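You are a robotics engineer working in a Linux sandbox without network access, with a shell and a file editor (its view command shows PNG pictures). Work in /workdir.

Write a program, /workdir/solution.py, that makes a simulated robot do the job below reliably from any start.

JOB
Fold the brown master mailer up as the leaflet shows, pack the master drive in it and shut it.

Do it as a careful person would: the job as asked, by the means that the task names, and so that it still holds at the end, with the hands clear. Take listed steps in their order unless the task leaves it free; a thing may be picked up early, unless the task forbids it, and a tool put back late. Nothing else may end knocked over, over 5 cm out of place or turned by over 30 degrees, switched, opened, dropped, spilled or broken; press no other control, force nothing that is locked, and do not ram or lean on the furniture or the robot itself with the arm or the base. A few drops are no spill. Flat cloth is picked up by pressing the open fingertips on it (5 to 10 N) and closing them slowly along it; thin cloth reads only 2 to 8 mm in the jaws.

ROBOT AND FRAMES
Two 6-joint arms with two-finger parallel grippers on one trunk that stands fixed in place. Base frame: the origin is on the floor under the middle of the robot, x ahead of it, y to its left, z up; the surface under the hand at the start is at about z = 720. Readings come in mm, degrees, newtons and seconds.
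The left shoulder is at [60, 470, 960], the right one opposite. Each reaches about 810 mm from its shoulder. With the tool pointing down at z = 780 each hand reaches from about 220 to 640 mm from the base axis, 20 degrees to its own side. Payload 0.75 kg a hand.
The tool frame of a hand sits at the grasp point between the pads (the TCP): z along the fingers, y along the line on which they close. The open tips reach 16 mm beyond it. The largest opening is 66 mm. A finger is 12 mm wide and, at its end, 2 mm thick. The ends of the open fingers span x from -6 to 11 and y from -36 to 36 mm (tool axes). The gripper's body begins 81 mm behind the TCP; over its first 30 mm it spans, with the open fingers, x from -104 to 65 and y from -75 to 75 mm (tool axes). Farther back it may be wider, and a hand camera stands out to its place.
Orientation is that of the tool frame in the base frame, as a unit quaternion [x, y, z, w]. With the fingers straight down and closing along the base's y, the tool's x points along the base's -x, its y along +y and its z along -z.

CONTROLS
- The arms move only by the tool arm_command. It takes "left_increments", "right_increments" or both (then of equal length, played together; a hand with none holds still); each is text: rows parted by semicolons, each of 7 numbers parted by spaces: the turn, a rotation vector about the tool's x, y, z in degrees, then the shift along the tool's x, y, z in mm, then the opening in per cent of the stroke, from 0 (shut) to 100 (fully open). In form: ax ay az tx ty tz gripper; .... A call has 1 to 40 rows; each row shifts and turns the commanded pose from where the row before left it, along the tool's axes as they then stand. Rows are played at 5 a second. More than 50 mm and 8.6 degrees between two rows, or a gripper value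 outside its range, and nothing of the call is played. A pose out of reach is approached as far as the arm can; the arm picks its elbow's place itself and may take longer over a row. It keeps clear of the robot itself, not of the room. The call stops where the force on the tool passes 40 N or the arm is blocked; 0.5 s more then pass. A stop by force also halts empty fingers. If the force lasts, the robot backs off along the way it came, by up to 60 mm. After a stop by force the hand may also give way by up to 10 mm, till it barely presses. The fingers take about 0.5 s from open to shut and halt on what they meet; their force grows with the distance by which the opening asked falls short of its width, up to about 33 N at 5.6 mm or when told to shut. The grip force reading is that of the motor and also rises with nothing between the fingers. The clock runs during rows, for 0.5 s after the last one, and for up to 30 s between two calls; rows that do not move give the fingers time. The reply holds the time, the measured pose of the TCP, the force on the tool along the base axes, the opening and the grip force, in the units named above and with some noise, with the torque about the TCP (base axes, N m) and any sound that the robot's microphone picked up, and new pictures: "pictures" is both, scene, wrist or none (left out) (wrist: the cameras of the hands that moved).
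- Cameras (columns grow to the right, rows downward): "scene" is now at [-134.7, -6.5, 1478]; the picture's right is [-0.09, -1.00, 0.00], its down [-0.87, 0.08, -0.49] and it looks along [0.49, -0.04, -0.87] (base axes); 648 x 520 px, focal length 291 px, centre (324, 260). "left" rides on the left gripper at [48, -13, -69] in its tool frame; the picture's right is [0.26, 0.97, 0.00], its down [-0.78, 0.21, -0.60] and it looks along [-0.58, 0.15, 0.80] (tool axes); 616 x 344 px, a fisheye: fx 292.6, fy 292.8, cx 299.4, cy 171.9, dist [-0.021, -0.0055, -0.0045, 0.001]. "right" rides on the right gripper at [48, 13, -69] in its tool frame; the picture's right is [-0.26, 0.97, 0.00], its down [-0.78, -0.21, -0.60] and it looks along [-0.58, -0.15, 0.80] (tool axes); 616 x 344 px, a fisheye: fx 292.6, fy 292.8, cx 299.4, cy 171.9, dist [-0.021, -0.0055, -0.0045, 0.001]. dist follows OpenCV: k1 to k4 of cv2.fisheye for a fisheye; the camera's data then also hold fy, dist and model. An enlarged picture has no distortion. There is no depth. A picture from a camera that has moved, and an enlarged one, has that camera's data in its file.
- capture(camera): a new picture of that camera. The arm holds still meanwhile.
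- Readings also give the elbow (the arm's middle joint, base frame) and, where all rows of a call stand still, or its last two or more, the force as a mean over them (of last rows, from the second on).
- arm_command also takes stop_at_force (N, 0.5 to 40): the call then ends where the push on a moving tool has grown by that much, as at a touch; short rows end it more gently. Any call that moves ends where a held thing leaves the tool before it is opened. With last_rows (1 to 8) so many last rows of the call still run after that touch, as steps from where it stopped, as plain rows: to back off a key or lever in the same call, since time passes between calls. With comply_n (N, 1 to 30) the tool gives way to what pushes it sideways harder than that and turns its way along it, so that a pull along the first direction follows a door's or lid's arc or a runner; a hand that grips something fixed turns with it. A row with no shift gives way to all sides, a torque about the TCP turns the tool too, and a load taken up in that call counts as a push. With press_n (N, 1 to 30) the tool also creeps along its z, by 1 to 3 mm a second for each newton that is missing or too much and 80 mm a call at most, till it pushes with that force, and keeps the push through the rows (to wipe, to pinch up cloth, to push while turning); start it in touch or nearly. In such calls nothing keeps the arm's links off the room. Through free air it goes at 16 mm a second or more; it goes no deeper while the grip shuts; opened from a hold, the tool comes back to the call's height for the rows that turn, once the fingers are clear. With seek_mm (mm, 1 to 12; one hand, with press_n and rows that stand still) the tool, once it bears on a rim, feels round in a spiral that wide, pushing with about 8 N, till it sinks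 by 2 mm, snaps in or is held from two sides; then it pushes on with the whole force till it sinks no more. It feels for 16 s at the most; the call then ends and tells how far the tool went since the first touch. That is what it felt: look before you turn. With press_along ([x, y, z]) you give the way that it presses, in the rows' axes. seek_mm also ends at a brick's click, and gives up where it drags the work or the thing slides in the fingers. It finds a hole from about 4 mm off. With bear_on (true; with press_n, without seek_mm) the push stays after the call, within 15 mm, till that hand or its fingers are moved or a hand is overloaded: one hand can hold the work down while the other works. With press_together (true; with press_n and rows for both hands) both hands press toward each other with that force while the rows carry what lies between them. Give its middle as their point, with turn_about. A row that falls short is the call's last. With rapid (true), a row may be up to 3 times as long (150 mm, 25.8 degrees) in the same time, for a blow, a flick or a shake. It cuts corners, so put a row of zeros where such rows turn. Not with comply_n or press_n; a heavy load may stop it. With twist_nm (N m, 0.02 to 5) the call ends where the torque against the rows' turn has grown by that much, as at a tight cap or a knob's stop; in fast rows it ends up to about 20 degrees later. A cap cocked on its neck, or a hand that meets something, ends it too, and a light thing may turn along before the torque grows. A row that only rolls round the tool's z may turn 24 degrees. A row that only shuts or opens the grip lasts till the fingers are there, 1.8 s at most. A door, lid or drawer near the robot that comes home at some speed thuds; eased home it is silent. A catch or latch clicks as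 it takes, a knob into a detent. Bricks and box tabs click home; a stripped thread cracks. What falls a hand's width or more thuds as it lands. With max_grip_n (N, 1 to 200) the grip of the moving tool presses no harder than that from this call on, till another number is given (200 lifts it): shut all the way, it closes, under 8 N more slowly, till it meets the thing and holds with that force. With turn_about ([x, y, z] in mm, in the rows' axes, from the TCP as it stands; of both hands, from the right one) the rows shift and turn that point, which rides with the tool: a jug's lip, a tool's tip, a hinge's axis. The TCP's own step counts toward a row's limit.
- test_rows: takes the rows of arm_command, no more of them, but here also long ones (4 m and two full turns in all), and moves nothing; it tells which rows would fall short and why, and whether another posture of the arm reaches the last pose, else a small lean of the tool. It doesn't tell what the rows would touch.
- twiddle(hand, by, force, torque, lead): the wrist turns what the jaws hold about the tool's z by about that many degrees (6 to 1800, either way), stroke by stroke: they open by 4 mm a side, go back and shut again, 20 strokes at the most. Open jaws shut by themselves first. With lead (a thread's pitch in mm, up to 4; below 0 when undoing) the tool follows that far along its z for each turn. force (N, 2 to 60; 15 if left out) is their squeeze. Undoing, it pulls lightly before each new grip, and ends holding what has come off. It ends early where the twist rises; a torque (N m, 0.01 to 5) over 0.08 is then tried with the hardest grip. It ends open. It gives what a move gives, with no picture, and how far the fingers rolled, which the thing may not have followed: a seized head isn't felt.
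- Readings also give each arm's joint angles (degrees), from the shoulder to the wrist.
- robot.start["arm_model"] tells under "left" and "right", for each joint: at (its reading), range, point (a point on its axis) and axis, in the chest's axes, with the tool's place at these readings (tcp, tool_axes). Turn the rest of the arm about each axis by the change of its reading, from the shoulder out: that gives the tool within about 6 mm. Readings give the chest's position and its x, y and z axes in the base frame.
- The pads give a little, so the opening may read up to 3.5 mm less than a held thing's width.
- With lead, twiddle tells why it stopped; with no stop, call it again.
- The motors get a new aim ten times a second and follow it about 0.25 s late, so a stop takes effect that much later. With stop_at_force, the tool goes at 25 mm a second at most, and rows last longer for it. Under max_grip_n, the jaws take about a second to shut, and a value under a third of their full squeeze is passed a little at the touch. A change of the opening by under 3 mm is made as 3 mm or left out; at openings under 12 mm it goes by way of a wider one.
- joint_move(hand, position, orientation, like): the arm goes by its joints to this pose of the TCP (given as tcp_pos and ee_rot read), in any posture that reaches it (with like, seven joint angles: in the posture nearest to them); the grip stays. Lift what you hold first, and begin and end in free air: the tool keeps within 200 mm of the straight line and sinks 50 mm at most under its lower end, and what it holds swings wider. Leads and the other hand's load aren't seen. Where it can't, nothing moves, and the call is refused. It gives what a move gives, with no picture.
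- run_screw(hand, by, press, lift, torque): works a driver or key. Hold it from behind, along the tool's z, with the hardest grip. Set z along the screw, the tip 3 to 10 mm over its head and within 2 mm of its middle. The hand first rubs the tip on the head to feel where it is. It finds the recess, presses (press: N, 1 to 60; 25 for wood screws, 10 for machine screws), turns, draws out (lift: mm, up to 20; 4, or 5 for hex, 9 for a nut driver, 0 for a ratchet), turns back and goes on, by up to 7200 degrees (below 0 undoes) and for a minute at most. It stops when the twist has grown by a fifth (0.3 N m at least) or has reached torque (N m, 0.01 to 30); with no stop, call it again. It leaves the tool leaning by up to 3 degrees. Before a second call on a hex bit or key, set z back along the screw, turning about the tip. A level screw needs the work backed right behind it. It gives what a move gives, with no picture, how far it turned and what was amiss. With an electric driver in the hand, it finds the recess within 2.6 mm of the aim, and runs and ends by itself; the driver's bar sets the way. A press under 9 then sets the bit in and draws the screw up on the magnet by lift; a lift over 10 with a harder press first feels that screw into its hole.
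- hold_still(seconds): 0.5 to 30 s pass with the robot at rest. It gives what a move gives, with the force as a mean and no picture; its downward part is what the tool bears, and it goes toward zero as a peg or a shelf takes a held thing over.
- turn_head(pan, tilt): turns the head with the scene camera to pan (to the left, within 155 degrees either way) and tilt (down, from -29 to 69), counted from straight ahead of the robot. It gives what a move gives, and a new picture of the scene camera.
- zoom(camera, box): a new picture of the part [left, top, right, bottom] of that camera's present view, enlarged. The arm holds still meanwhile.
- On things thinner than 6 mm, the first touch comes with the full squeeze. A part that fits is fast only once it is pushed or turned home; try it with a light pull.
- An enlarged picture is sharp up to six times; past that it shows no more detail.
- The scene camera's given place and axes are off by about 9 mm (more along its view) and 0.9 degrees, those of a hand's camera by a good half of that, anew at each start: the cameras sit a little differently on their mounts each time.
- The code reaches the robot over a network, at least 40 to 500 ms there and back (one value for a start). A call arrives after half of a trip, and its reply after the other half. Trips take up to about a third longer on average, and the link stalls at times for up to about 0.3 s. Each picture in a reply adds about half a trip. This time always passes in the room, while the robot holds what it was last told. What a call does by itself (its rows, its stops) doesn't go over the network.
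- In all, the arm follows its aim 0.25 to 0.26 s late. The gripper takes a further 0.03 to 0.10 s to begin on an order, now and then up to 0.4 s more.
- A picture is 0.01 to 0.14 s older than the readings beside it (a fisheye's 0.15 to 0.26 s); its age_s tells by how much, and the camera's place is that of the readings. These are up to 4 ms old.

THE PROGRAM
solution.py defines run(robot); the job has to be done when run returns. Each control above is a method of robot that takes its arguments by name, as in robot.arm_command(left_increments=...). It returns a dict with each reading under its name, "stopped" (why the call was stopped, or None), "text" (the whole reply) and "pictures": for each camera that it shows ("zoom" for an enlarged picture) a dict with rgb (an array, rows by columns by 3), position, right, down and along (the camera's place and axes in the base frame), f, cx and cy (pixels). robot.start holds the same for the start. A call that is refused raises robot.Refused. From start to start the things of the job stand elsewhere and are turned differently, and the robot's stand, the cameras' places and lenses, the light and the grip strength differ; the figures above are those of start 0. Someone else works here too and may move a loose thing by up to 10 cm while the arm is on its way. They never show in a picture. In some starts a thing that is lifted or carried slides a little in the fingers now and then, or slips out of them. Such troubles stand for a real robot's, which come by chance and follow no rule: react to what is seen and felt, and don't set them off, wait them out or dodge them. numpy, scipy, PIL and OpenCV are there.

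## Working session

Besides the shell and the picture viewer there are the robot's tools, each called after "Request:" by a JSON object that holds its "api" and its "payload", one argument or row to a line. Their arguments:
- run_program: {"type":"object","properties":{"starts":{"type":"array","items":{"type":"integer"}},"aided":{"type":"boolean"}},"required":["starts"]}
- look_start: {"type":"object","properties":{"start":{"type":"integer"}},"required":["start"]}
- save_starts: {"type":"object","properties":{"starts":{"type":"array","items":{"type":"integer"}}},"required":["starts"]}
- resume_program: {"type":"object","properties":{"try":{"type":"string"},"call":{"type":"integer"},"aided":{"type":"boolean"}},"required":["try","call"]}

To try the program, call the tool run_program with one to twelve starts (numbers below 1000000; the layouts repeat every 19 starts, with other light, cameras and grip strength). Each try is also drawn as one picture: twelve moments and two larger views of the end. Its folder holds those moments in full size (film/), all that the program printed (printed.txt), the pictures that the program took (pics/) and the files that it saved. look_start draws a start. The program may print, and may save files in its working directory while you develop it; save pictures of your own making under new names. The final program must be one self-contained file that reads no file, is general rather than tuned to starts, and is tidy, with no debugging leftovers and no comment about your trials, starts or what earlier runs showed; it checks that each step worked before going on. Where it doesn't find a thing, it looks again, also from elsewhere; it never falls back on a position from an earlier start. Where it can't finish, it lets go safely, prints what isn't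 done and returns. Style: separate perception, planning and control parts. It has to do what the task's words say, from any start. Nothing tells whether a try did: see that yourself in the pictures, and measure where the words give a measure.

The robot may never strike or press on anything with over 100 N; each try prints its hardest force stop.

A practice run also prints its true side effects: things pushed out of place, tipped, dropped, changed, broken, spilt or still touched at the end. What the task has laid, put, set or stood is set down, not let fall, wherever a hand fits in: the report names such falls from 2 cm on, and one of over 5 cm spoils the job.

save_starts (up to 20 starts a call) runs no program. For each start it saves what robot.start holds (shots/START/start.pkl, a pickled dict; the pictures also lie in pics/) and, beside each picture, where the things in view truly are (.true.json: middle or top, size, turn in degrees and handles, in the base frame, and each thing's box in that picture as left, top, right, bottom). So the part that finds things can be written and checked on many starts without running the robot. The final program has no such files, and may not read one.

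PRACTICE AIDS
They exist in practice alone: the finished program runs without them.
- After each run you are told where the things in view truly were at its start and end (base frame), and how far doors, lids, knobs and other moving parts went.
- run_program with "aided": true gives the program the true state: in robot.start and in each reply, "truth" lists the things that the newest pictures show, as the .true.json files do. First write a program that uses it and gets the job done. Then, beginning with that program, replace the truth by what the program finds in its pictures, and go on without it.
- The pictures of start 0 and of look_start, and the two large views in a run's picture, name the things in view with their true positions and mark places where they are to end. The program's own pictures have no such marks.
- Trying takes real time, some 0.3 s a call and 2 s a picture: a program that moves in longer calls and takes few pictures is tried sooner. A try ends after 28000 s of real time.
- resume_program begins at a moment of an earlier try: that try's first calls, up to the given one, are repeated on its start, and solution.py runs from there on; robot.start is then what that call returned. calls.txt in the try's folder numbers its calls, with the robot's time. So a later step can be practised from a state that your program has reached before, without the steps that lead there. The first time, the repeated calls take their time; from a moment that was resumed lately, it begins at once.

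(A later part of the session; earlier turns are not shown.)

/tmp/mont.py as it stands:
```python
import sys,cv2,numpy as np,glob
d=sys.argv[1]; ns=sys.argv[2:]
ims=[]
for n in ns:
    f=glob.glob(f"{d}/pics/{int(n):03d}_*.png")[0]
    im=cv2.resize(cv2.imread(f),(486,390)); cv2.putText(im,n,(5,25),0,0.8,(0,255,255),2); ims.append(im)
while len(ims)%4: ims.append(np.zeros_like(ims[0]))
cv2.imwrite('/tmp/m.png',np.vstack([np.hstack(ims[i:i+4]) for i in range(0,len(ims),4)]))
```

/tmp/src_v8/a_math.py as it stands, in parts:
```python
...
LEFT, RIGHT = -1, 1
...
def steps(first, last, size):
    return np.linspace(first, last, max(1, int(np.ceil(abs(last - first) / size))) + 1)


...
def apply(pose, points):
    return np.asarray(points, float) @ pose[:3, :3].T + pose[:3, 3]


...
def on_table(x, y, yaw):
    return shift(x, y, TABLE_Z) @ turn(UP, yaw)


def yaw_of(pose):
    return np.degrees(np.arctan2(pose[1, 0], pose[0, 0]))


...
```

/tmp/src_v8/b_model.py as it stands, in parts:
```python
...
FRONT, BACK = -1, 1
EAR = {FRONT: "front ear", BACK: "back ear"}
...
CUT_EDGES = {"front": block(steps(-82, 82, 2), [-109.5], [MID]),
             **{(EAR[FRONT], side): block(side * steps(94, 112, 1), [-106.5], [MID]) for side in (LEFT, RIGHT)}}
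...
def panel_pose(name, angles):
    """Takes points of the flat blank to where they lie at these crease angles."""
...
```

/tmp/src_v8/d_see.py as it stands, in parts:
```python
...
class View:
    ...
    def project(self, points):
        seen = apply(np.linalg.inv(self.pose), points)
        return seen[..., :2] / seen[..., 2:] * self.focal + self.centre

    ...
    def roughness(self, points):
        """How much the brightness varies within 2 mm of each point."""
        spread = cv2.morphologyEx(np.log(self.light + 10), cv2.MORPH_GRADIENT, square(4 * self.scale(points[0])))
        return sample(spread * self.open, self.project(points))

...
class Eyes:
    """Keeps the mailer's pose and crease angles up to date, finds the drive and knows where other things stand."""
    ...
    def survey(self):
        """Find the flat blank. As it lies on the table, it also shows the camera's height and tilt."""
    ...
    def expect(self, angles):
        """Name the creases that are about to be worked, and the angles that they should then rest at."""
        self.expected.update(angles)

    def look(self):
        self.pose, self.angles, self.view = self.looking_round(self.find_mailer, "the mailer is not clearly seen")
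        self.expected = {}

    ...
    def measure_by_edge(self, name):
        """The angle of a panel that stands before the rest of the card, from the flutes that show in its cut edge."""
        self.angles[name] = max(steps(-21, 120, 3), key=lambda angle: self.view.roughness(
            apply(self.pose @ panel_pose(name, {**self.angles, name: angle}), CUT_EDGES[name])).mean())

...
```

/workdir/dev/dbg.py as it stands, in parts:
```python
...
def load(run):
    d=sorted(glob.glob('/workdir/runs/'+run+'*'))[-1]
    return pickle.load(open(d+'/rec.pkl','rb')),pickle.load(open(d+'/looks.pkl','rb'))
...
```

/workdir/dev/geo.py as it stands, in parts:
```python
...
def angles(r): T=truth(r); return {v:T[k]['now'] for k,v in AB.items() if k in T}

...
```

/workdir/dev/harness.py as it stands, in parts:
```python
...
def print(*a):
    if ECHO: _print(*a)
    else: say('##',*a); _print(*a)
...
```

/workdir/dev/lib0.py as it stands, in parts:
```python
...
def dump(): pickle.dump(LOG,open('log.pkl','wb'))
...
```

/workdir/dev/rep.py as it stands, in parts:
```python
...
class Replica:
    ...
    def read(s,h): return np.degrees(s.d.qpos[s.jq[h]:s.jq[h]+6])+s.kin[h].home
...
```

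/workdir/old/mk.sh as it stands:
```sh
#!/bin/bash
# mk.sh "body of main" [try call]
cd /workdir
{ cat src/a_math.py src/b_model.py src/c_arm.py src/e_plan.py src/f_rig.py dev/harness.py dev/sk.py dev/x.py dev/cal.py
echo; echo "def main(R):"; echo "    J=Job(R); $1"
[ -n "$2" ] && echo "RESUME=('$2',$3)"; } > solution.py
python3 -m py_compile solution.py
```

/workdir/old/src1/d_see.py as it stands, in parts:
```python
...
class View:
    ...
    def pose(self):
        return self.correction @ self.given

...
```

View /tmp/m.png

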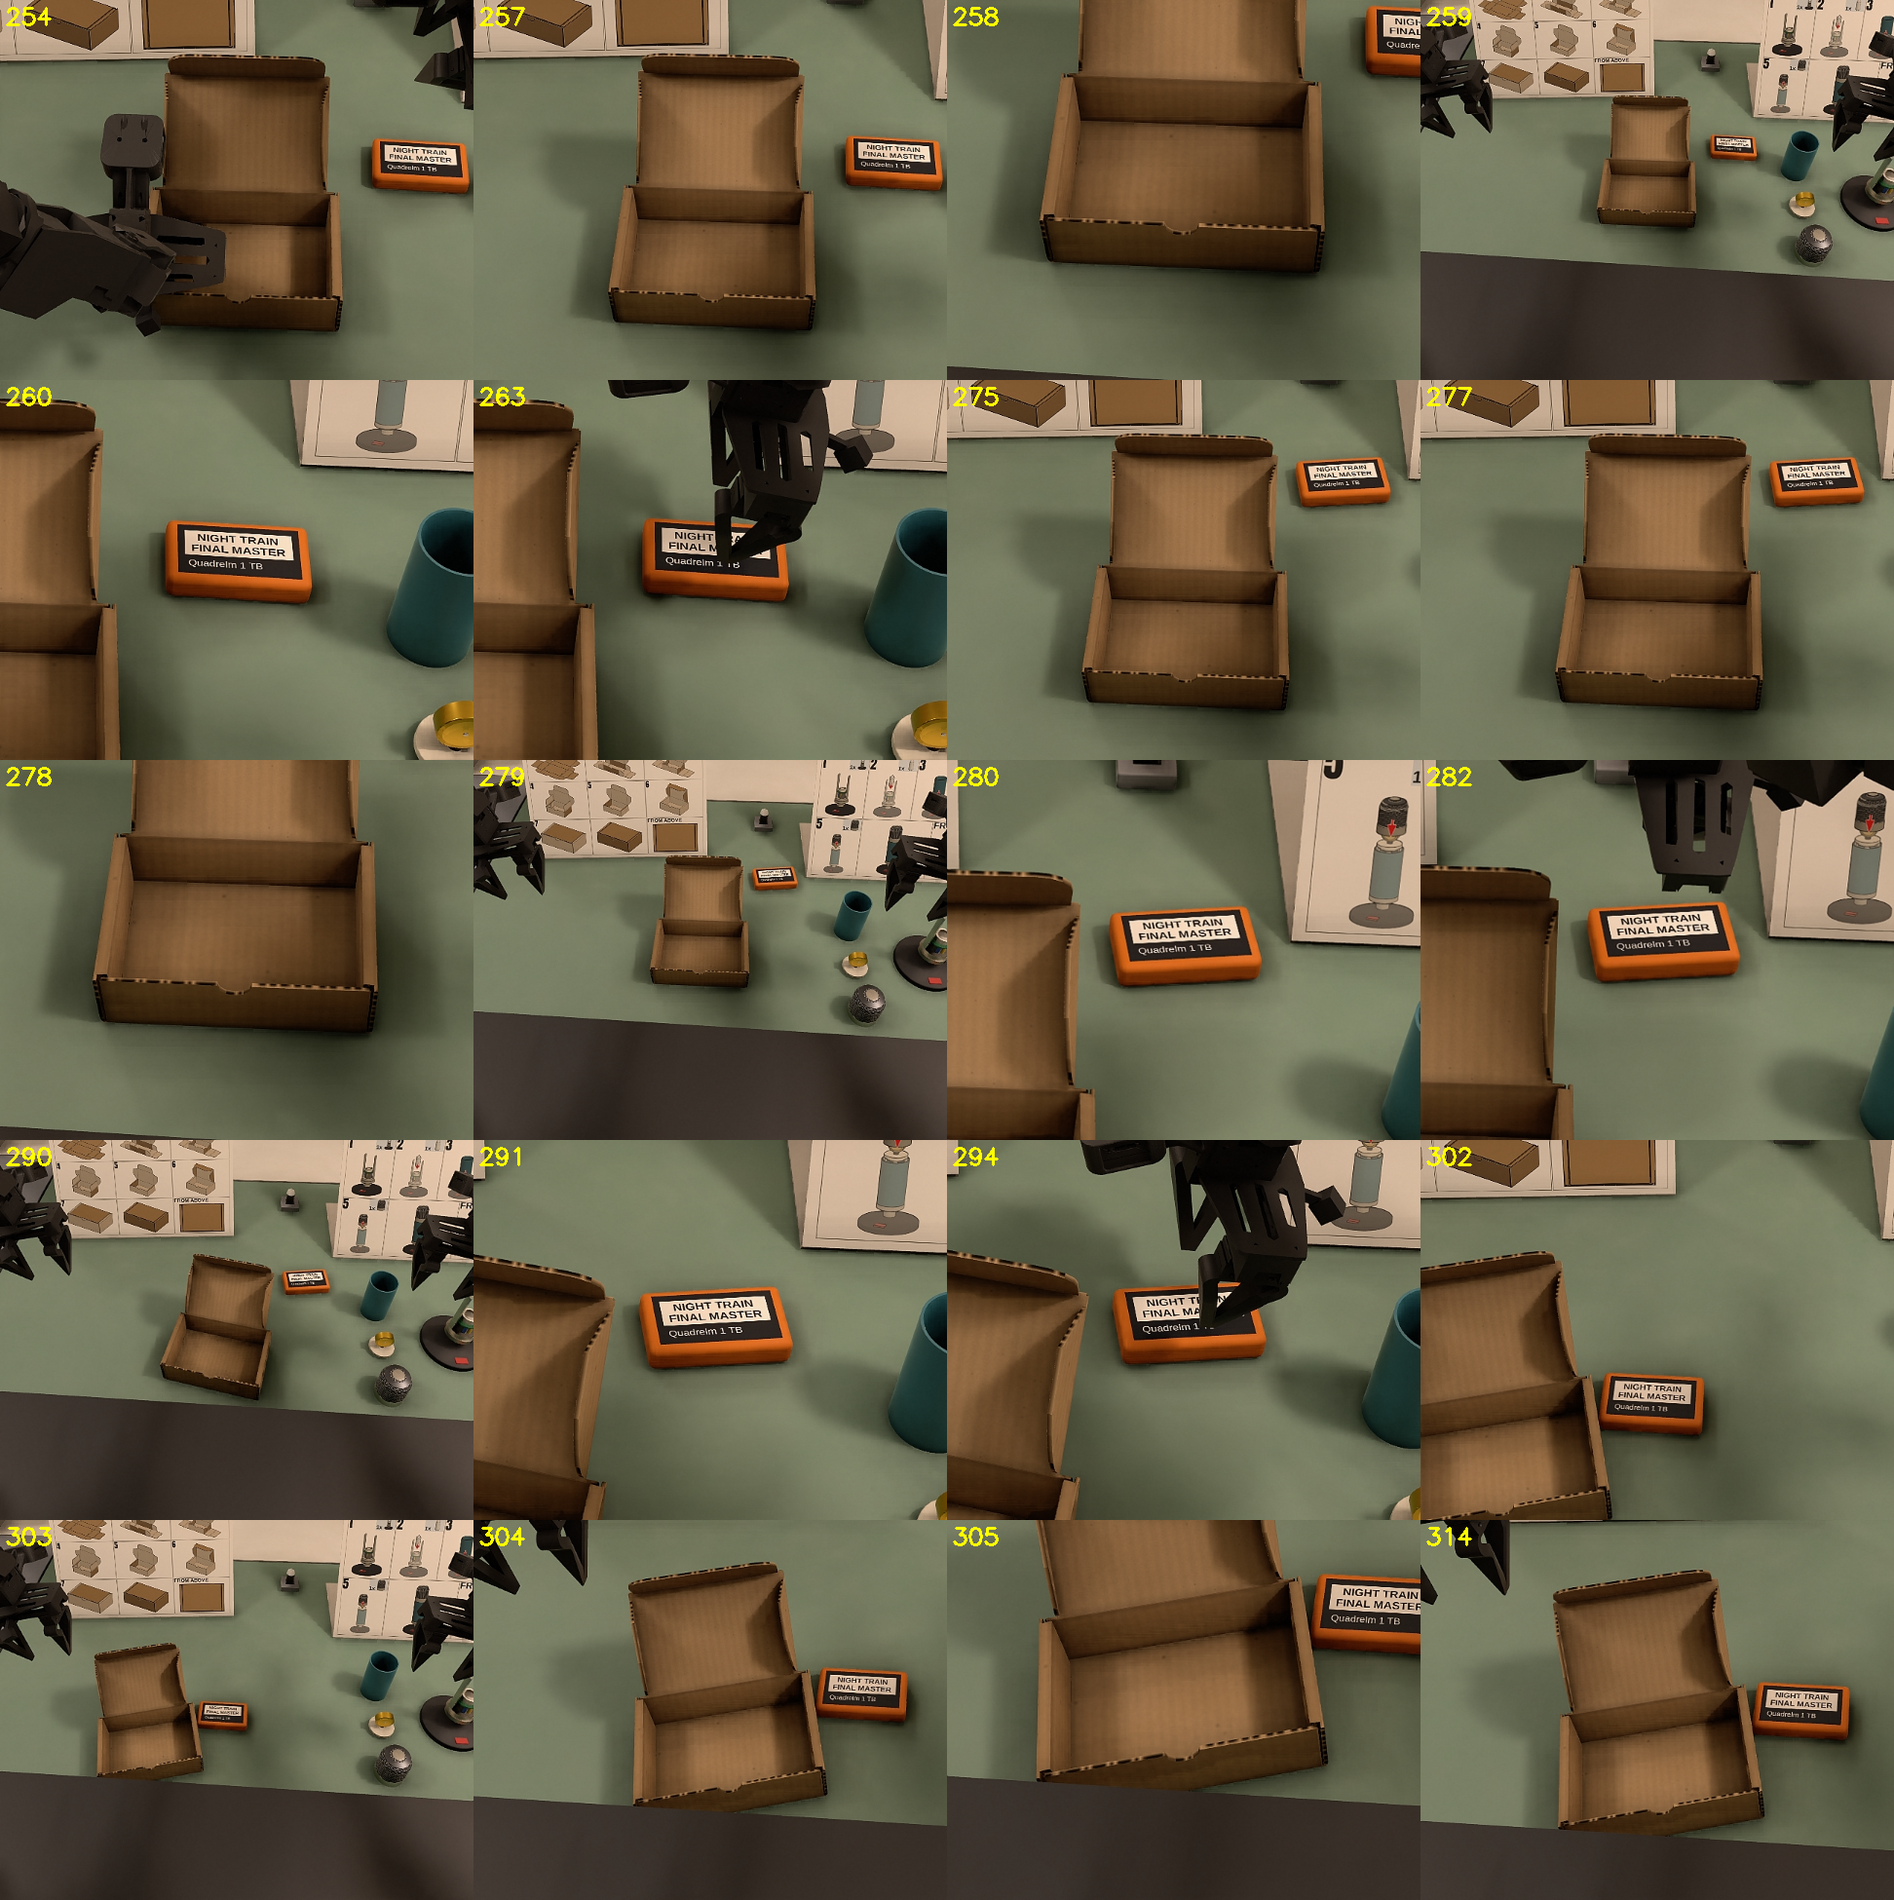

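```bash
cd /workdir; cat runs/053_start2007/printed.txt; cat runs/053_start2007/pics/120_zoom.json; ls dev; sed -n 1,200p dev/harness.py; cat dev/mk.sh; cat /tmp/ed.py
```

```text
raising the front wall: the front wall does not stay up
raising the front wall: the front wall does not stay up
raising the front wall: the front wall does not stay up
Not done: raising the front wall, folding the left ears in, folding the right ears in, rolling the right side wall in, rolling the left side wall in, folding the left wing, folding the right wing, folding the tuck flap, packing the drive, shutting the lid
{"position": [-118.8, 6.3, 1497.1], "right": [0.0709, -0.9975, 0.0], "down": [-0.7285, -0.0518, -0.6831], "along": [0.6814, 0.0484, -0.7303], "f": 1142.5, "cx": 402.4, "cy": 160.6, "age_s": 0.09}an1.py
an2.py
an3.py
an4.py
an5.py
an6.py
an7.py
an8.py
cal.py
ctl.py
dbg.py
e1.py
e10.py
e11.py
e12.py
e13.py
e2.py
e3.py
e4.py
e5.py
e6.py
e7.py
e8.py
e9.py
fit0.py
geo.py
harness.py
he_004_start12.pkl
he_004_start5.pkl
kin.py
lay.py
lib0.py
lo.py
mc.py
mk.sh
mon.py
plat.py
rect.py
rep.py
sh.sh
sk.py
sleeves.json
tab.py
v0.py
v1.py
x.py
# ---- development harness: logging, truth-based eyes, record/resume ----
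import sys, pickle, time, glob
np.set_printoptions(precision=1,suppress=True,linewidth=220)
_TN={'front':'front wall','back':'back wall','lid':'lid','tuck':'tuck flap','front ear':'front ear','back ear':'back ear','outer':'outer wall','top':'wall top','inner':'inner wall','wing':'lid wing'}
_AB={'front':'F','back':'B','lid':'lid','tuck':'tuck','front ear':'fe','back ear':'be','outer':'o','top':'t','inner':'i','wing':'w'}
def _tn(n): return 'brown master mailer '+(_TN[n] if isinstance(n,str) else HAND[n[1]]+' '+_TN[n[0]])
def ab(n): return _AB[n] if isinstance(n,str) else HAND[n[1]][0]+_AB[n[0]]
def true_angles(r):
    T={x['name']:x for x in r.get('truth',[])}
    return {n:T[_tn(n)]['now'] for n in PANELS if n!='base' and _tn(n) in T}
def true_drive(r):
    for x in r.get('truth',[]):
        if x['name']=='master drive': return x
def true_pose(r,known={}):
    T={x['name']:x for x in r.get('truth',[])}; A={**known,**true_angles(r)}; P=[];Q=[]; b=T.get('brown master mailer')
    if b: P.append((0,0)); Q.append(b['centre'][:2])
    for n,(par,p,_,_) in PANELS.items():
        if par is None or _tn(n) not in T or n[0]=='wing': continue
        q=par; ok=True
        while q!='base': ok&=q in A; q=PANELS[q][0]
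        if ok: P.append(panel_point(par,A,p[0],{'back ear':83.5,'front ear':-83.5}.get(n[0],p[1]),MID)[:2]); Q.append(T[_tn(n)]['pivot'][:2])
    if len(P)<2 and not b: return None
    P=np.array(P,float);Q=np.array(Q,float); p=P-P.mean(0); q=Q-Q.mean(0); y=np.radians(b['yaw']) if b else 0; w=3e3 if b else 0
    yaw=np.degrees(np.arctan2((p[:,0]*q[:,1]-p[:,1]*q[:,0]).sum()+w*np.sin(y),(p*q).sum()+w*np.cos(y)))
    return on_table(*(Q.mean(0)-turn((0,0,1),yaw)[:2,:2]@P.mean(0)),yaw)
OUT=[]; FINE=False; ECHO=False; T00=time.time(); RESUME=None
def say(*a):
    OUT.append(' '.join(str(x) for x in a))
    if ECHO: print(OUT[-1])
    else: open('out.txt','w').write('\n'.join(OUT)+'\n')
class Rec:
    def __init__(s,robot):
        s._r=robot; s.Refused=robot.Refused; s._old=[]; s.rig=None; s.A={}; s.shown={}; s.P=None; s.ptxt=''
        if RESUME and not ECHO: s._old=pickle.load(open(glob.glob('/workdir/runs/'+RESUME[0]+'*/rec.pkl')[0],'rb'))[:RESUME[1]+1]
        s.start=s._old[0][2] if s._old else robot.start; s._log=[('start',{},s.start)]
    def note(s,i,name,kw,r):
        f=sys._getframe(2)
        while f.f_code.co_name in ('go','swing','together','play','wait','look','picture','<lambda>','_look','track','looking_round'): f=f.f_back
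        s.A.update(true_angles(r)); P=true_pose(r,s.A); s.P=s.P if P is None else P; t='%d %.0f %s'%(i,r.get('time',0),f.f_code.co_name if name=='arm_command' else name[:4])
        if s.P is not None:
            b=[x for x in r.get('truth',[]) if x['name']=='brown master mailer']
            p=' (%.0f %.0f %.0f%s)'%(s.P[0,3],s.P[1,3],yaw_of(s.P),' t%g'%b[0]['tilt'] if b and b[0]['tilt'] else '')
            if p!=s.ptxt: t+=p; s.ptxt=p
        for n,a in s.A.items():
            if abs(a-s.shown.get(n,0))>=1.5: t+=' %s=%.0f'%(ab(n),a); s.shown[n]=a
        for sd,h in HAND.items():
            if s.rig and h+'_increments' in kw:
                arm=s.rig.arms[sd]; M=arm.model.chain(arm.joints(r))[0]; I=inverse(s.rig.work if s.P is None else s.P); v=lambda x:' '.join(('%.1f' if FINE else '%.0f')%(a+1e-9) for a in x).replace('-0 ','0 ')
                t+=' |%s %s e %s F %s o%.0f'%(h[0],v(apply(I@M,arm.way.contact)),v(I[:3,:3]@(apply(M,arm.way.contact)-arm.way.tip)),v(-I[:3,:3]@r[h+'_wrist_force']),r[h+'_opening'])
        x=' '.join(l for l in r.get('text','').split('\n') if not l.startswith(('left_','right_','chest','head','time','left joints allow','right joints allow','stops so far','taken')))
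        if name!='zoom': say(t,'' if 'of its own' in x else x[:200])
    def __getattr__(s,name):
        def f(**kw):
            i=len(s._log)
            if i<len(s._old):
                assert s._old[i][0]==name,(i,name,s._old[i][0]); r=s._old[i][2]
                if s._old[i][1]!=kw: say('!! differs',i)
            else:
                try: r=getattr(s._r,name)(**kw)
                except s.Refused as e: r=dict(refused=str(e))
            s._log.append((name,kw,r))
            if 'refused' in r: say('REFUSED',r['refused']); raise s.Refused(r['refused'])
            s.note(i,name,kw,r); return r
        return f

_print=print
def print(*a):
    if ECHO: _print(*a)
    else: say('##',*a); _print(*a)
LOOKS=[]
_Eyes=Eyes
class Eyes(_Eyes):
    def track(s,pose):
        R=s.robot; before=dict(s.angles); worked=dict(s.expected); out=_Eyes.track(s,pose); share,p,A,_=out
        LOOKS.append(dict(i=len(R._log)-1,pose=pose,before=before,angles={**before,**worked},worked=worked,out=(p,A,share),mount=s.mount,screens=s.screens(),P=R.P,A=dict(R.A),pal=vars(s.palette),clutter=list(s.clutter)))
        if R.P is not None:
            d=inverse(R.P)@p
            say('   see %d sh %.2f d(%.1f %.1f %.1f)'%(len(R._log)-1,share,d[0,3],d[1,3],yaw_of(d)),' '.join('%s %.0f/%.0f'%(ab(n),A[n],R.A.get(n,0)) for n in A if n in worked or (n in('back','lid') and abs(A[n]-R.A.get(n,0))>3)))
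        else: say('   see %d sh %.2f (%.0f %.0f %.0f)'%(len(R._log)-1,share,p[0,3],p[1,3],yaw_of(p)),' '.join('%s %.0f'%(ab(n),A[n]) for n in A if n in worked or n in('back','lid')))
        return out
    def measure_by_edge(s,name): _Eyes.measure_by_edge(s,name); say('   edge',ab(name),s.angles[name],s.robot.A.get(name))
    def top_is_even(s):
        r=_Eyes.top_is_even(s); say('   even',r,[round(float(s.view.roughness(apply(s.pose,block(steps(u-4,u+4,2),steps(-42,42,1),[WALL+CARD]))).reshape(5,-1).mean(0).max()),2) for u in (-64,64)]); return r
    def drive_near(s,guess,height=0.):
        p=_Eyes.drive_near(s,guess,height); d=true_drive(s.robot._log[-1][2])
        say('   drive',None if p is None else '%.1f %.1f %.0f'%(p[0,3],p[1,3],wrap(yaw_of(p),180)),d and (d['centre'],wrap(d['yaw'],180),d['tilt'])); return p
_Cal=Calibration
class Calibration(_Cal):
    def fit(s,reach):
        t=time.process_time(); n=_Cal.fit(s,reach); tips=np.vstack(hand_solids(0)[:2])
        say('   cal',n,s.x,np.array([apply(s.tool(s.x,sd,q),tips)[:,2].min()-z for sd,q,z in s.touches]),'%.1fs'%(time.process_time()-t)); return n
class TruthEyes:
    def __init__(s,robot,screens): s.R=robot; s.pose=None; s.angles={n:0. for n in PANELS if n!='base'}
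    def look(s): s.R.capture(camera='scene'); s.angles.update(s.R.A); s.pose=s.R.P
    def expect(s,a): pass
    def measure_by_edge(s,n): pass
    def top_is_even(s): return True
    def crowding(s,p): return 0
    def find_drive(s): d=true_drive(s.R.capture(camera='scene')); return on_table(*d['centre'][:2],d['yaw'])
    def drive_near(s,guess,height=0): return s.find_drive()
    drive_is_inside=_Eyes.drive_is_inside
_Job=Job
class Job(_Job):
    def __init__(s,robot): _Job.__init__(s,robot); robot.rig=s.rig; globals()['J']=s
    def steps(s): return _Job.steps(s)[FIRST:LAST]
FIRST=0; LAST=None
_run=run
def run(robot):
    R=Rec(robot)
    try: _run(R)
    except Exception:
        import traceback; say(traceback.format_exc()); raise
    finally:
        if not ECHO: pickle.dump(R._log,open('rec.pkl','wb')); pickle.dump(LOOKS,open('looks.pkl','wb'))
#!/bin/bash
# mk.sh ["extra code"] [try call]
cd /workdir
{ cat src/[a-g]_*.py dev/harness.py; echo "$1"
[ -n "$2" ] && echo "RESUME=('$2',$3)"; } > solution.py
python3 -m py_compile solution.py
def sub(f,a,b,n=1):
    f='/workdir/'+f; s=open(f).read(); assert s.count(a)>=1,(f,a); assert n==0 or s.count(a)==n,(f,a,s.count(a)); open(f,'w').write(s.replace(a,b))
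def between(f,a,b,new):
    f='/workdir/'+f; s=open(f).read(); i=s.index(a); j=s.index(b,i); open(f,'w').write(s[:i]+new+s[j:])
A,B,C,D,E,F,G=['src/%s.py'%n for n in 'a_math b_model c_arm d_see e_plan f_rig g_job'.split()]
```

```bash
cd /workdir; ls runs | tr '\n' ' '; echo; ls runs/*/looks.pkl | wc -l; ls shots | head -50 | tr '\n' ' '; cat /tmp/fx.py; cat /tmp/ends.py
```

```text
002_start0 003_start8 004_start12 004_start5 005_start12 005_start3 005_start6 006_start14 007_start14 008_start14 009_start14 010_start14 011_start14 012_start14 013_start14 014_start14 015_start14 016_start14 017_start14 018_start14 019_start14 020_start12 021_start12 022_start12 023_start12 024_start12 025_start12 026_start12 027_start12 028_start12 029_start12 030_start12 031_start12 032_start12 033_start12 034_start12 035_start12 036_start12 037_start12 038_start12 038_start14 038_start8 038_start9 039_start19 039_start20 039_start24 039_start28 039_start34 039_start36 040_start20 040_start24 040_start28 040_start34 040_start36 040_start40 041_start39 041_start46 041_start48 041_start52 041_start53 041_start56 042_start39 042_start46 042_start53 042_start56 042_start59 042_start64 042_start66 042_start74 043_start76 043_start79 043_start80 043_start81 043_start82 043_start87 043_start88 043_start89 043_start92 044_start87 045_start101 045_start102 045_start106 045_start107 045_start110 045_start113 045_start87 045_start88 046_start110 047_start101 047_start110 047_start113 047_start117 047_start118 047_start123 047_start131 047_start87 048_start1007 048_start1008 048_start1009 048_start1010 048_start1011 048_start1012 048_start1013 048_start1014 048_start1015 048_start1016 049_start1017 049_start1018 049_start1019 049_start1020 049_start1021 049_start1022 049_start1023 049_start1024 049_start1025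 050_start101 051_start140 051_start148 051_start149 052_start143 052_start149 052_start154 053_start2001 053_start2003 053_start2005 053_start2007 053_start2009 053_start2010 053_start2011 053_start2013 053_start2016 053_start2018 
60
0 1 10 11 12 13 14 15 16 17 18 2 3 4 5 6 7 8 9 _N={LEFT:0,RIGHT:0}
_J2=Job
class Job(_J2):
    def raise_side(s,side):
        _N[side]+=1
        _J2.raise_side(s,side)
        if side==RIGHT and _N[side]==1: raise Trouble('test stop after the sweep')
    def seat_tabs(s,side):
        if (side,_N[side]) in ((RIGHT,2),(LEFT,1)): raise Trouble('test stop after the roll')
        _J2.seat_tabs(s,side)
        if (side,_N[side])==(LEFT,2) and side in s.locked:
            s.locked.discard(side); s.rig.clicked=True; raise Trouble('test stop after the click')
import sys,glob,os
from PIL import Image,ImageDraw
runs=sorted(glob.glob('runs/%s_*'%sys.argv[1]))
W,H=324,260
im=Image.new('RGB',(W*4,H*((len(runs)+1)//2)))
for i,r in enumerate(runs):
    p=sorted(glob.glob(r+'/pics/*_zoom.png'))
    for k,f in enumerate((p[-4],p[-1])):
        t=Image.open(f).convert('RGB').resize((W,H),Image.LANCZOS)
        ImageDraw.Draw(t).text((4,4),r.split('start')[1]+(' packed' if k==0 else ' end'),fill=(255,255,0))
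        im.paste(t,(((i%2)*2+k)*W,(i//2)*H))
im.save('/tmp/ends.png')
```

```bash
cd /workdir; ls runs/053_start2007/pics/*zoom.png | xargs -n1 basename | tr '\n' ' '; cat > /tmp/fw.py <<'E'
import sys,json,glob
src=''.join(open(f).read() for f in sorted(glob.glob('/workdir/src/[a-g]_*.py'))); exec(src)
np.set_printoptions(precision=2,suppress=True,linewidth=200)
def pic(f):
    d=json.load(open(f[:-4]+'.json')); d['rgb']=cv2.imread(f)[...,::-1].copy(); return d
class Fake:
    def __init__(s,d): s.d=d; s.queue=[]
    def turn_head(s,**k): return {'pictures':{'scene':pic(sorted(glob.glob(s.d+'/pics/*_scene.png'))[1])}}
    def zoom(s,**k):
        n=s.queue.pop(0) if len(s.queue)>1 else s.queue[0]
        return {'pictures':{'zoom':pic(s.d+'/pics/%03d_zoom.png'%n)}}
def eyes_for(d):
    R=Fake(d); e=Eyes(R,lambda:[]); R.queue=[6,7]; e.survey(); return R,e
if __name__=='__main__':
    ims=[]
    for d,n in (('runs/053_start2007',120),('runs/053_start2007',145),('runs/053_start2013',120)):
        R,e=eyes_for(d); R.queue=[n]
        e.angles.update({'back':85,'front':22}); e.pose=on_table(384,70,-90)
        e.expect({"front": 87, (EAR[FRONT], LEFT): -9, (EAR[FRONT], RIGHT): -9})
        e.look(); print(e.pose[:2,3],yaw_of(e.pose),{k:round(v) for k,v in e.angles.items() if v})
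        A=steps(-21,120,3)
        print(np.array([e.view.roughness(apply(e.pose@panel_pose('front',{'front':a}),CUT_EDGES['front'])).mean() for a in A]))
        im=pic(d+'/pics/%03d_zoom.png'%n)['rgb'][...,::-1].copy()
        e.measure_by_edge('front'); print(e.angles['front'])
        for a,c in ((e.angles['front'],(0,0,255)),(92,(0,255,0))):
            for p in e.view.project(apply(e.pose@panel_pose('front',{'front':a}),CUT_EDGES['front']))[::3]: cv2.circle(im,tuple(p.round().astype(int)),1,c,-1)
        ims.append(im)
    cv2.imwrite('/tmp/m.png',np.hstack(ims))
E
python3 /tmp/fw.py
```

```text
005_zoom.png 006_zoom.png 009_zoom.png 011_zoom.png 014_zoom.png 016_zoom.png 019_zoom.png 021_zoom.png 024_zoom.png 026_zoom.png 029_zoom.png 030_zoom.png 031_zoom.png 032_zoom.png 033_zoom.png 034_zoom.png 036_zoom.png 038_zoom.png 046_zoom.png 049_zoom.png 054_zoom.png 056_zoom.png 060_zoom.png 069_zoom.png 076_zoom.png 082_zoom.png 084_zoom.png 095_zoom.png 106_zoom.png 108_zoom.png 112_zoom.png 120_zoom.png 131_zoom.png 133_zoom.png 136_zoom.png 145_zoom.png 155_zoom.png 157_zoom.png 161_zoom.png 169_zoom.png Traceback (most recent call last):
  File "/tmp/fw.py", line 17, in <module>
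    R,e=eyes_for(d); R.queue=[n]
        ~~~~~~~~^^^
  File "/tmp/fw.py", line 13, in eyes_for
    R=Fake(d); e=Eyes(R,lambda:[]); R.queue=[6,7]; e.survey(); return R,e
                                                   ~~~~~~~~^^
  File "<string>", line 622, in survey
  File "<string>", line 585, in looking_round
  File "<string>", line 637, in find_blank
  File "<string>", line 610, in picture
  File "/tmp/fw.py", line 11, in zoom
    return {'pictures':{'zoom':pic(s.d+'/pics/%03d_zoom.png'%n)}}
                               ~~~^^^^^^^^^^^^^^^^^^^^^^^^^^^^^
  File "/tmp/fw.py", line 5, in pic
    d=json.load(open(f[:-4]+'.json')); d['rgb']=cv2.imread(f)[...,::-1].copy(); return d
                ~~~~^^^^^^^^^^^^^^^^
FileNotFoundError: [Errno 2] No such file or directory: 'runs/053_start2007/pics/007_zoom.json'
```

View /tmp/m.png

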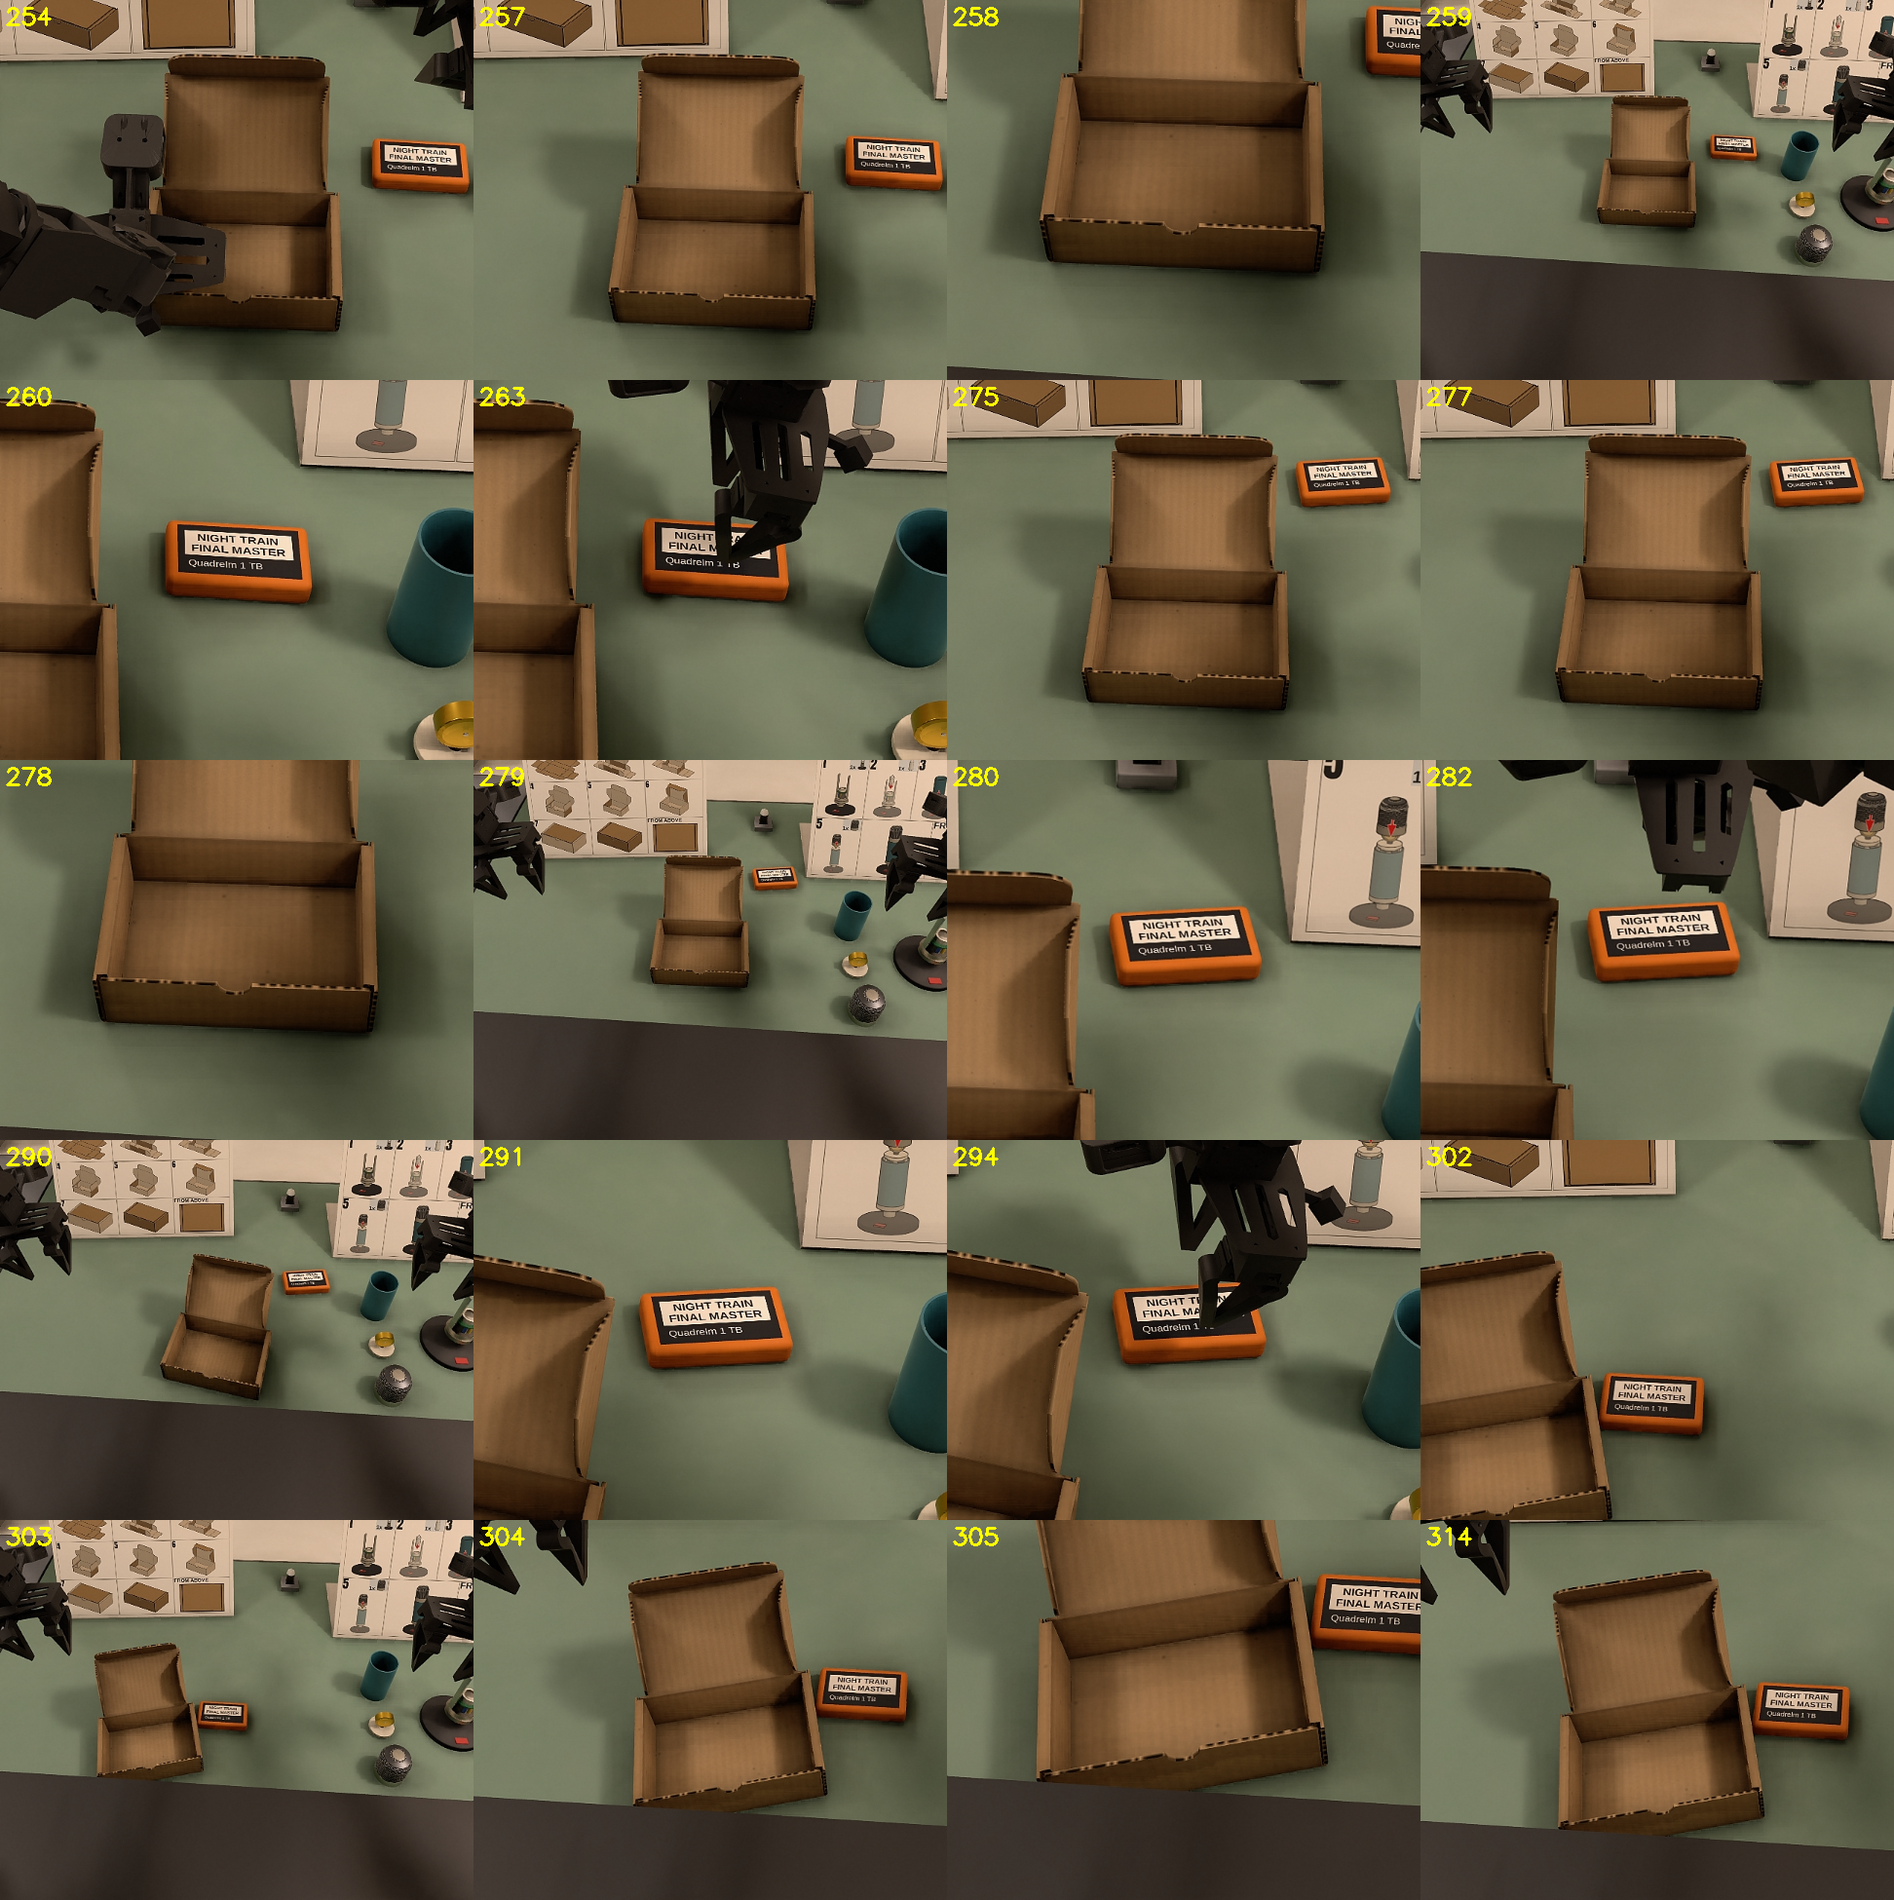

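```bash
cd /workdir; sed -i "s|R.queue=\[6,7\]|R.queue=[int(f[-12:-9]) for f in sorted(glob.glob(d+'/pics/*_zoom.png'))[:2]]|" /tmp/fw.py; python3 /tmp/fw.py
```

```text
[393.31  96.11] -90.6525990392781 {'front': 82, 'back': 79, 'lid': -1, ('front ear', -1): -11, ('outer', -1): 0, ('front ear', 1): -12, ('outer', 1): 2}
[0.04 0.04 0.04 0.04 0.04 0.04 0.04 0.03 0.03 0.03 0.04 0.04 0.04 0.04 0.04 0.04 0.04 0.04 0.04 0.04 0.06 0.06 0.06 0.06 0.14 0.27 0.7  0.43 0.24 0.13 0.12 0.1  0.1  0.14 0.17 0.7  0.68 0.16 0.15
 0.14 0.06 0.05 0.04 0.04 0.05 0.05 0.05 0.05]
84.0
[395.99  97.19] -90.95904560388843 {'front': 68, 'back': 78, 'lid': 0, ('front ear', -1): -18, ('outer', -1): 0, ('front ear', 1): -18, ('outer', 1): 2}
[0.04 0.04 0.04 0.04 0.04 0.04 0.04 0.04 0.04 0.04 0.04 0.04 0.04 0.04 0.04 0.04 0.04 0.04 0.04 0.04 0.05 0.06 0.06 0.08 0.14 0.26 0.72 0.42 0.18 0.12 0.1  0.12 0.12 0.11 0.15 0.15 0.6  0.69 0.24
 0.14 0.06 0.05 0.04 0.04 0.04 0.04 0.05 0.05]
57.0
[383.56 121.82] -90.08234797842265 {'front': 7, 'back': 86, 'lid': -1, ('front ear', -1): 1, ('outer', -1): 4, ('front ear', 1): -1, ('outer', 1): 3}
[0.11 0.12 0.14 0.17 0.21 0.25 0.28 0.44 0.75 1.08 0.98 0.17 0.15 0.18 0.18 0.11 0.06 0.06 0.06 0.06 0.06 0.07 0.07 0.06 0.07 0.1  0.08 0.12 0.15 0.11 0.09 0.06 0.05 0.13 0.14 0.14 0.13 0.14 0.14
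 0.15 0.15 0.15 0.05 0.04 0.04 0.04 0.04 0.05]
6.0
```

View /tmp/m.png

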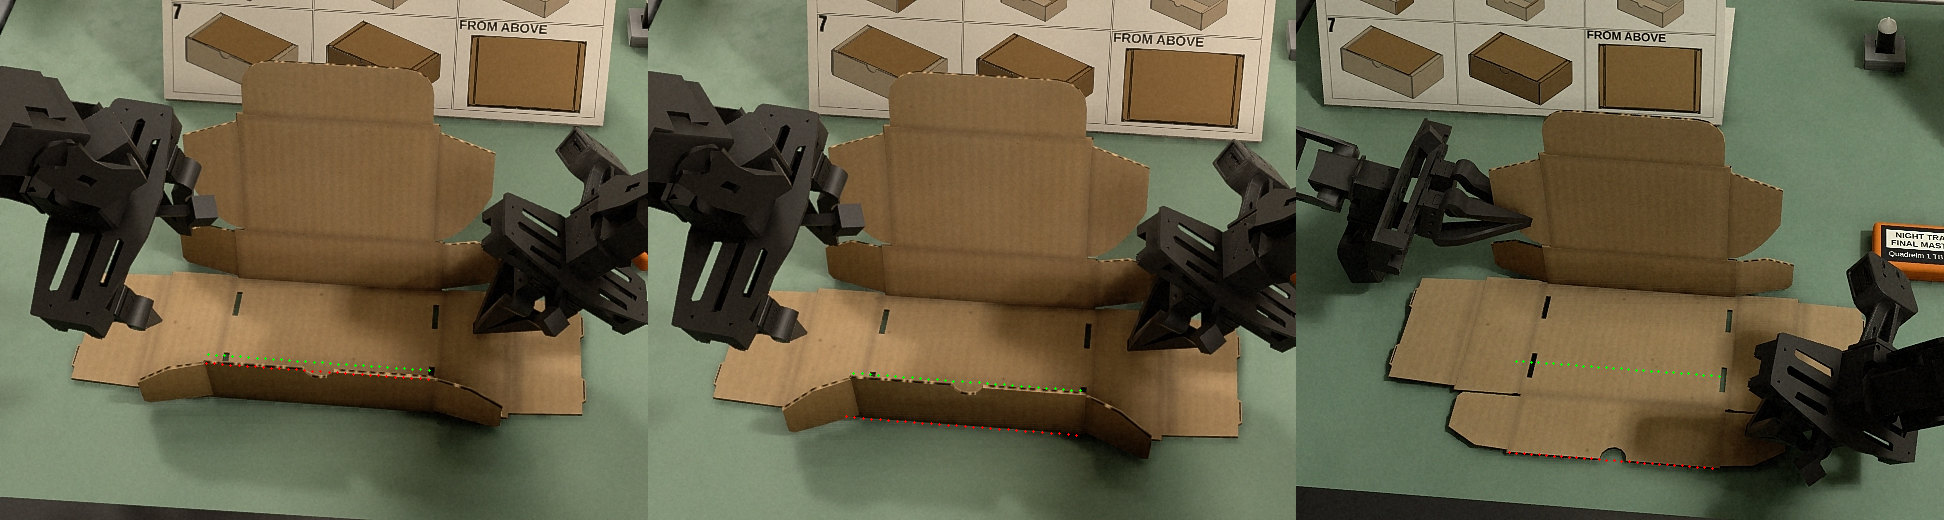

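```bash
cd /workdir; cat > /tmp/edgeset.py <<'E'
import sys,json,glob,pickle,re
src=''.join(open(f).read() for f in sorted(glob.glob('/workdir/src/[a-g]_*.py'))); exec(src)
S=[]
for f in sorted(glob.glob('runs/0[45]*/looks.pkl')+glob.glob('runs/039*/looks.pkl')):
    d=f[:-10]
    try: L=pickle.load(open(f,'rb')); rec=pickle.load(open(d+'/rec.pkl','rb')); lines=open(d+'/out.txt').read().split('\n')
    except Exception as e: print(d,e); continue
    byi={l['i']:l for l in L}; last=None
    for ln in lines:
        m=re.match(r'\s+see (\d+)',ln)
        if m: last=int(m.group(1))
        m=re.match(r'\s+edge (\S+) (\S+) (\S+)',ln)
        if m and last in byi:
            l=byi[last]; name={'F':'front','lfe':('front ear',-1),'rfe':('front ear',1)}[m.group(1)]
            S.append(dict(run=d[5:],i=last,name=name,old=float(m.group(2)),true=None if m.group(3)=='None' else float(m.group(3)),pic=rec[last][2]['pictures']['zoom'],mount=l['mount'],screens=l['screens']+l.get('clutter',[]),pose=l['out'][0],angles=dict(l['out'][1])))
print(len(S),sum(s['name']=='front' for s in S),sum(s['true'] is not None for s in S))
pickle.dump(S,open('/tmp/edgeset.pkl','wb'))
E
python3 /tmp/edgeset.py; ls -la /tmp/edgeset.pkl; for n in 2013; do ls runs/053_start$n/pics/*zoom.png | xargs -n1 basename | tr '\n' ' '; done
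```

```text
213 42 213
-rw-r--r-- 1 agent agent 216703393 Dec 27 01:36 /tmp/edgeset.pkl
005_zoom.png 006_zoom.png 009_zoom.png 011_zoom.png 014_zoom.png 017_zoom.png 019_zoom.png 022_zoom.png 024_zoom.png 026_zoom.png 029_zoom.png 030_zoom.png 031_zoom.png 032_zoom.png 033_zoom.png 034_zoom.png 036_zoom.png 037_zoom.png 038_zoom.png 042_zoom.png 052_zoom.png 053_zoom.png 054_zoom.png 057_zoom.png 064_zoom.png 067_zoom.png 074_zoom.png 077_zoom.png 081_zoom.png 084_zoom.png 088_zoom.png 095_zoom.png 101_zoom.png 108_zoom.png 110_zoom.png 120_zoom.png 131_zoom.png 133_zoom.png 136_zoom.png 145_zoom.png 155_zoom.png 157_zoom.png 161_zoom.png 169_zoom.png 171_zoom.png 174_zoom.png 178_zoom.png 183_zoom.png 186_zoom.png 188_zoom.png 193_zoom.png 198_zoom.png 202_zoom.png 215_zoom.png 219_zoom.png 221_zoom.png 232_zoom.png 238_zoom.png 245_zoom.png 248_zoom.png 250_zoom.png 253_zoom.png 259_zoom.png 266_zoom.png 273_zoom.png 277_zoom.png 278_zoom.png 279_zoom.png 280_zoom.png 283_zoom.png 290_zoom.png 291_zoom.png 294_zoom.png 298_zoom.png 309_zoom.png 
```

```bash
cd /workdir; cat runs/053_start2013/printed.txt; python3 /tmp/mont.py runs/053_start2013 95 101 108 110 120 131 133 136 145 155 157 161 169 171 174 178
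```

```text
raising the front wall: the front wall does not stay up
The mailer is folded, packed and shut.
```

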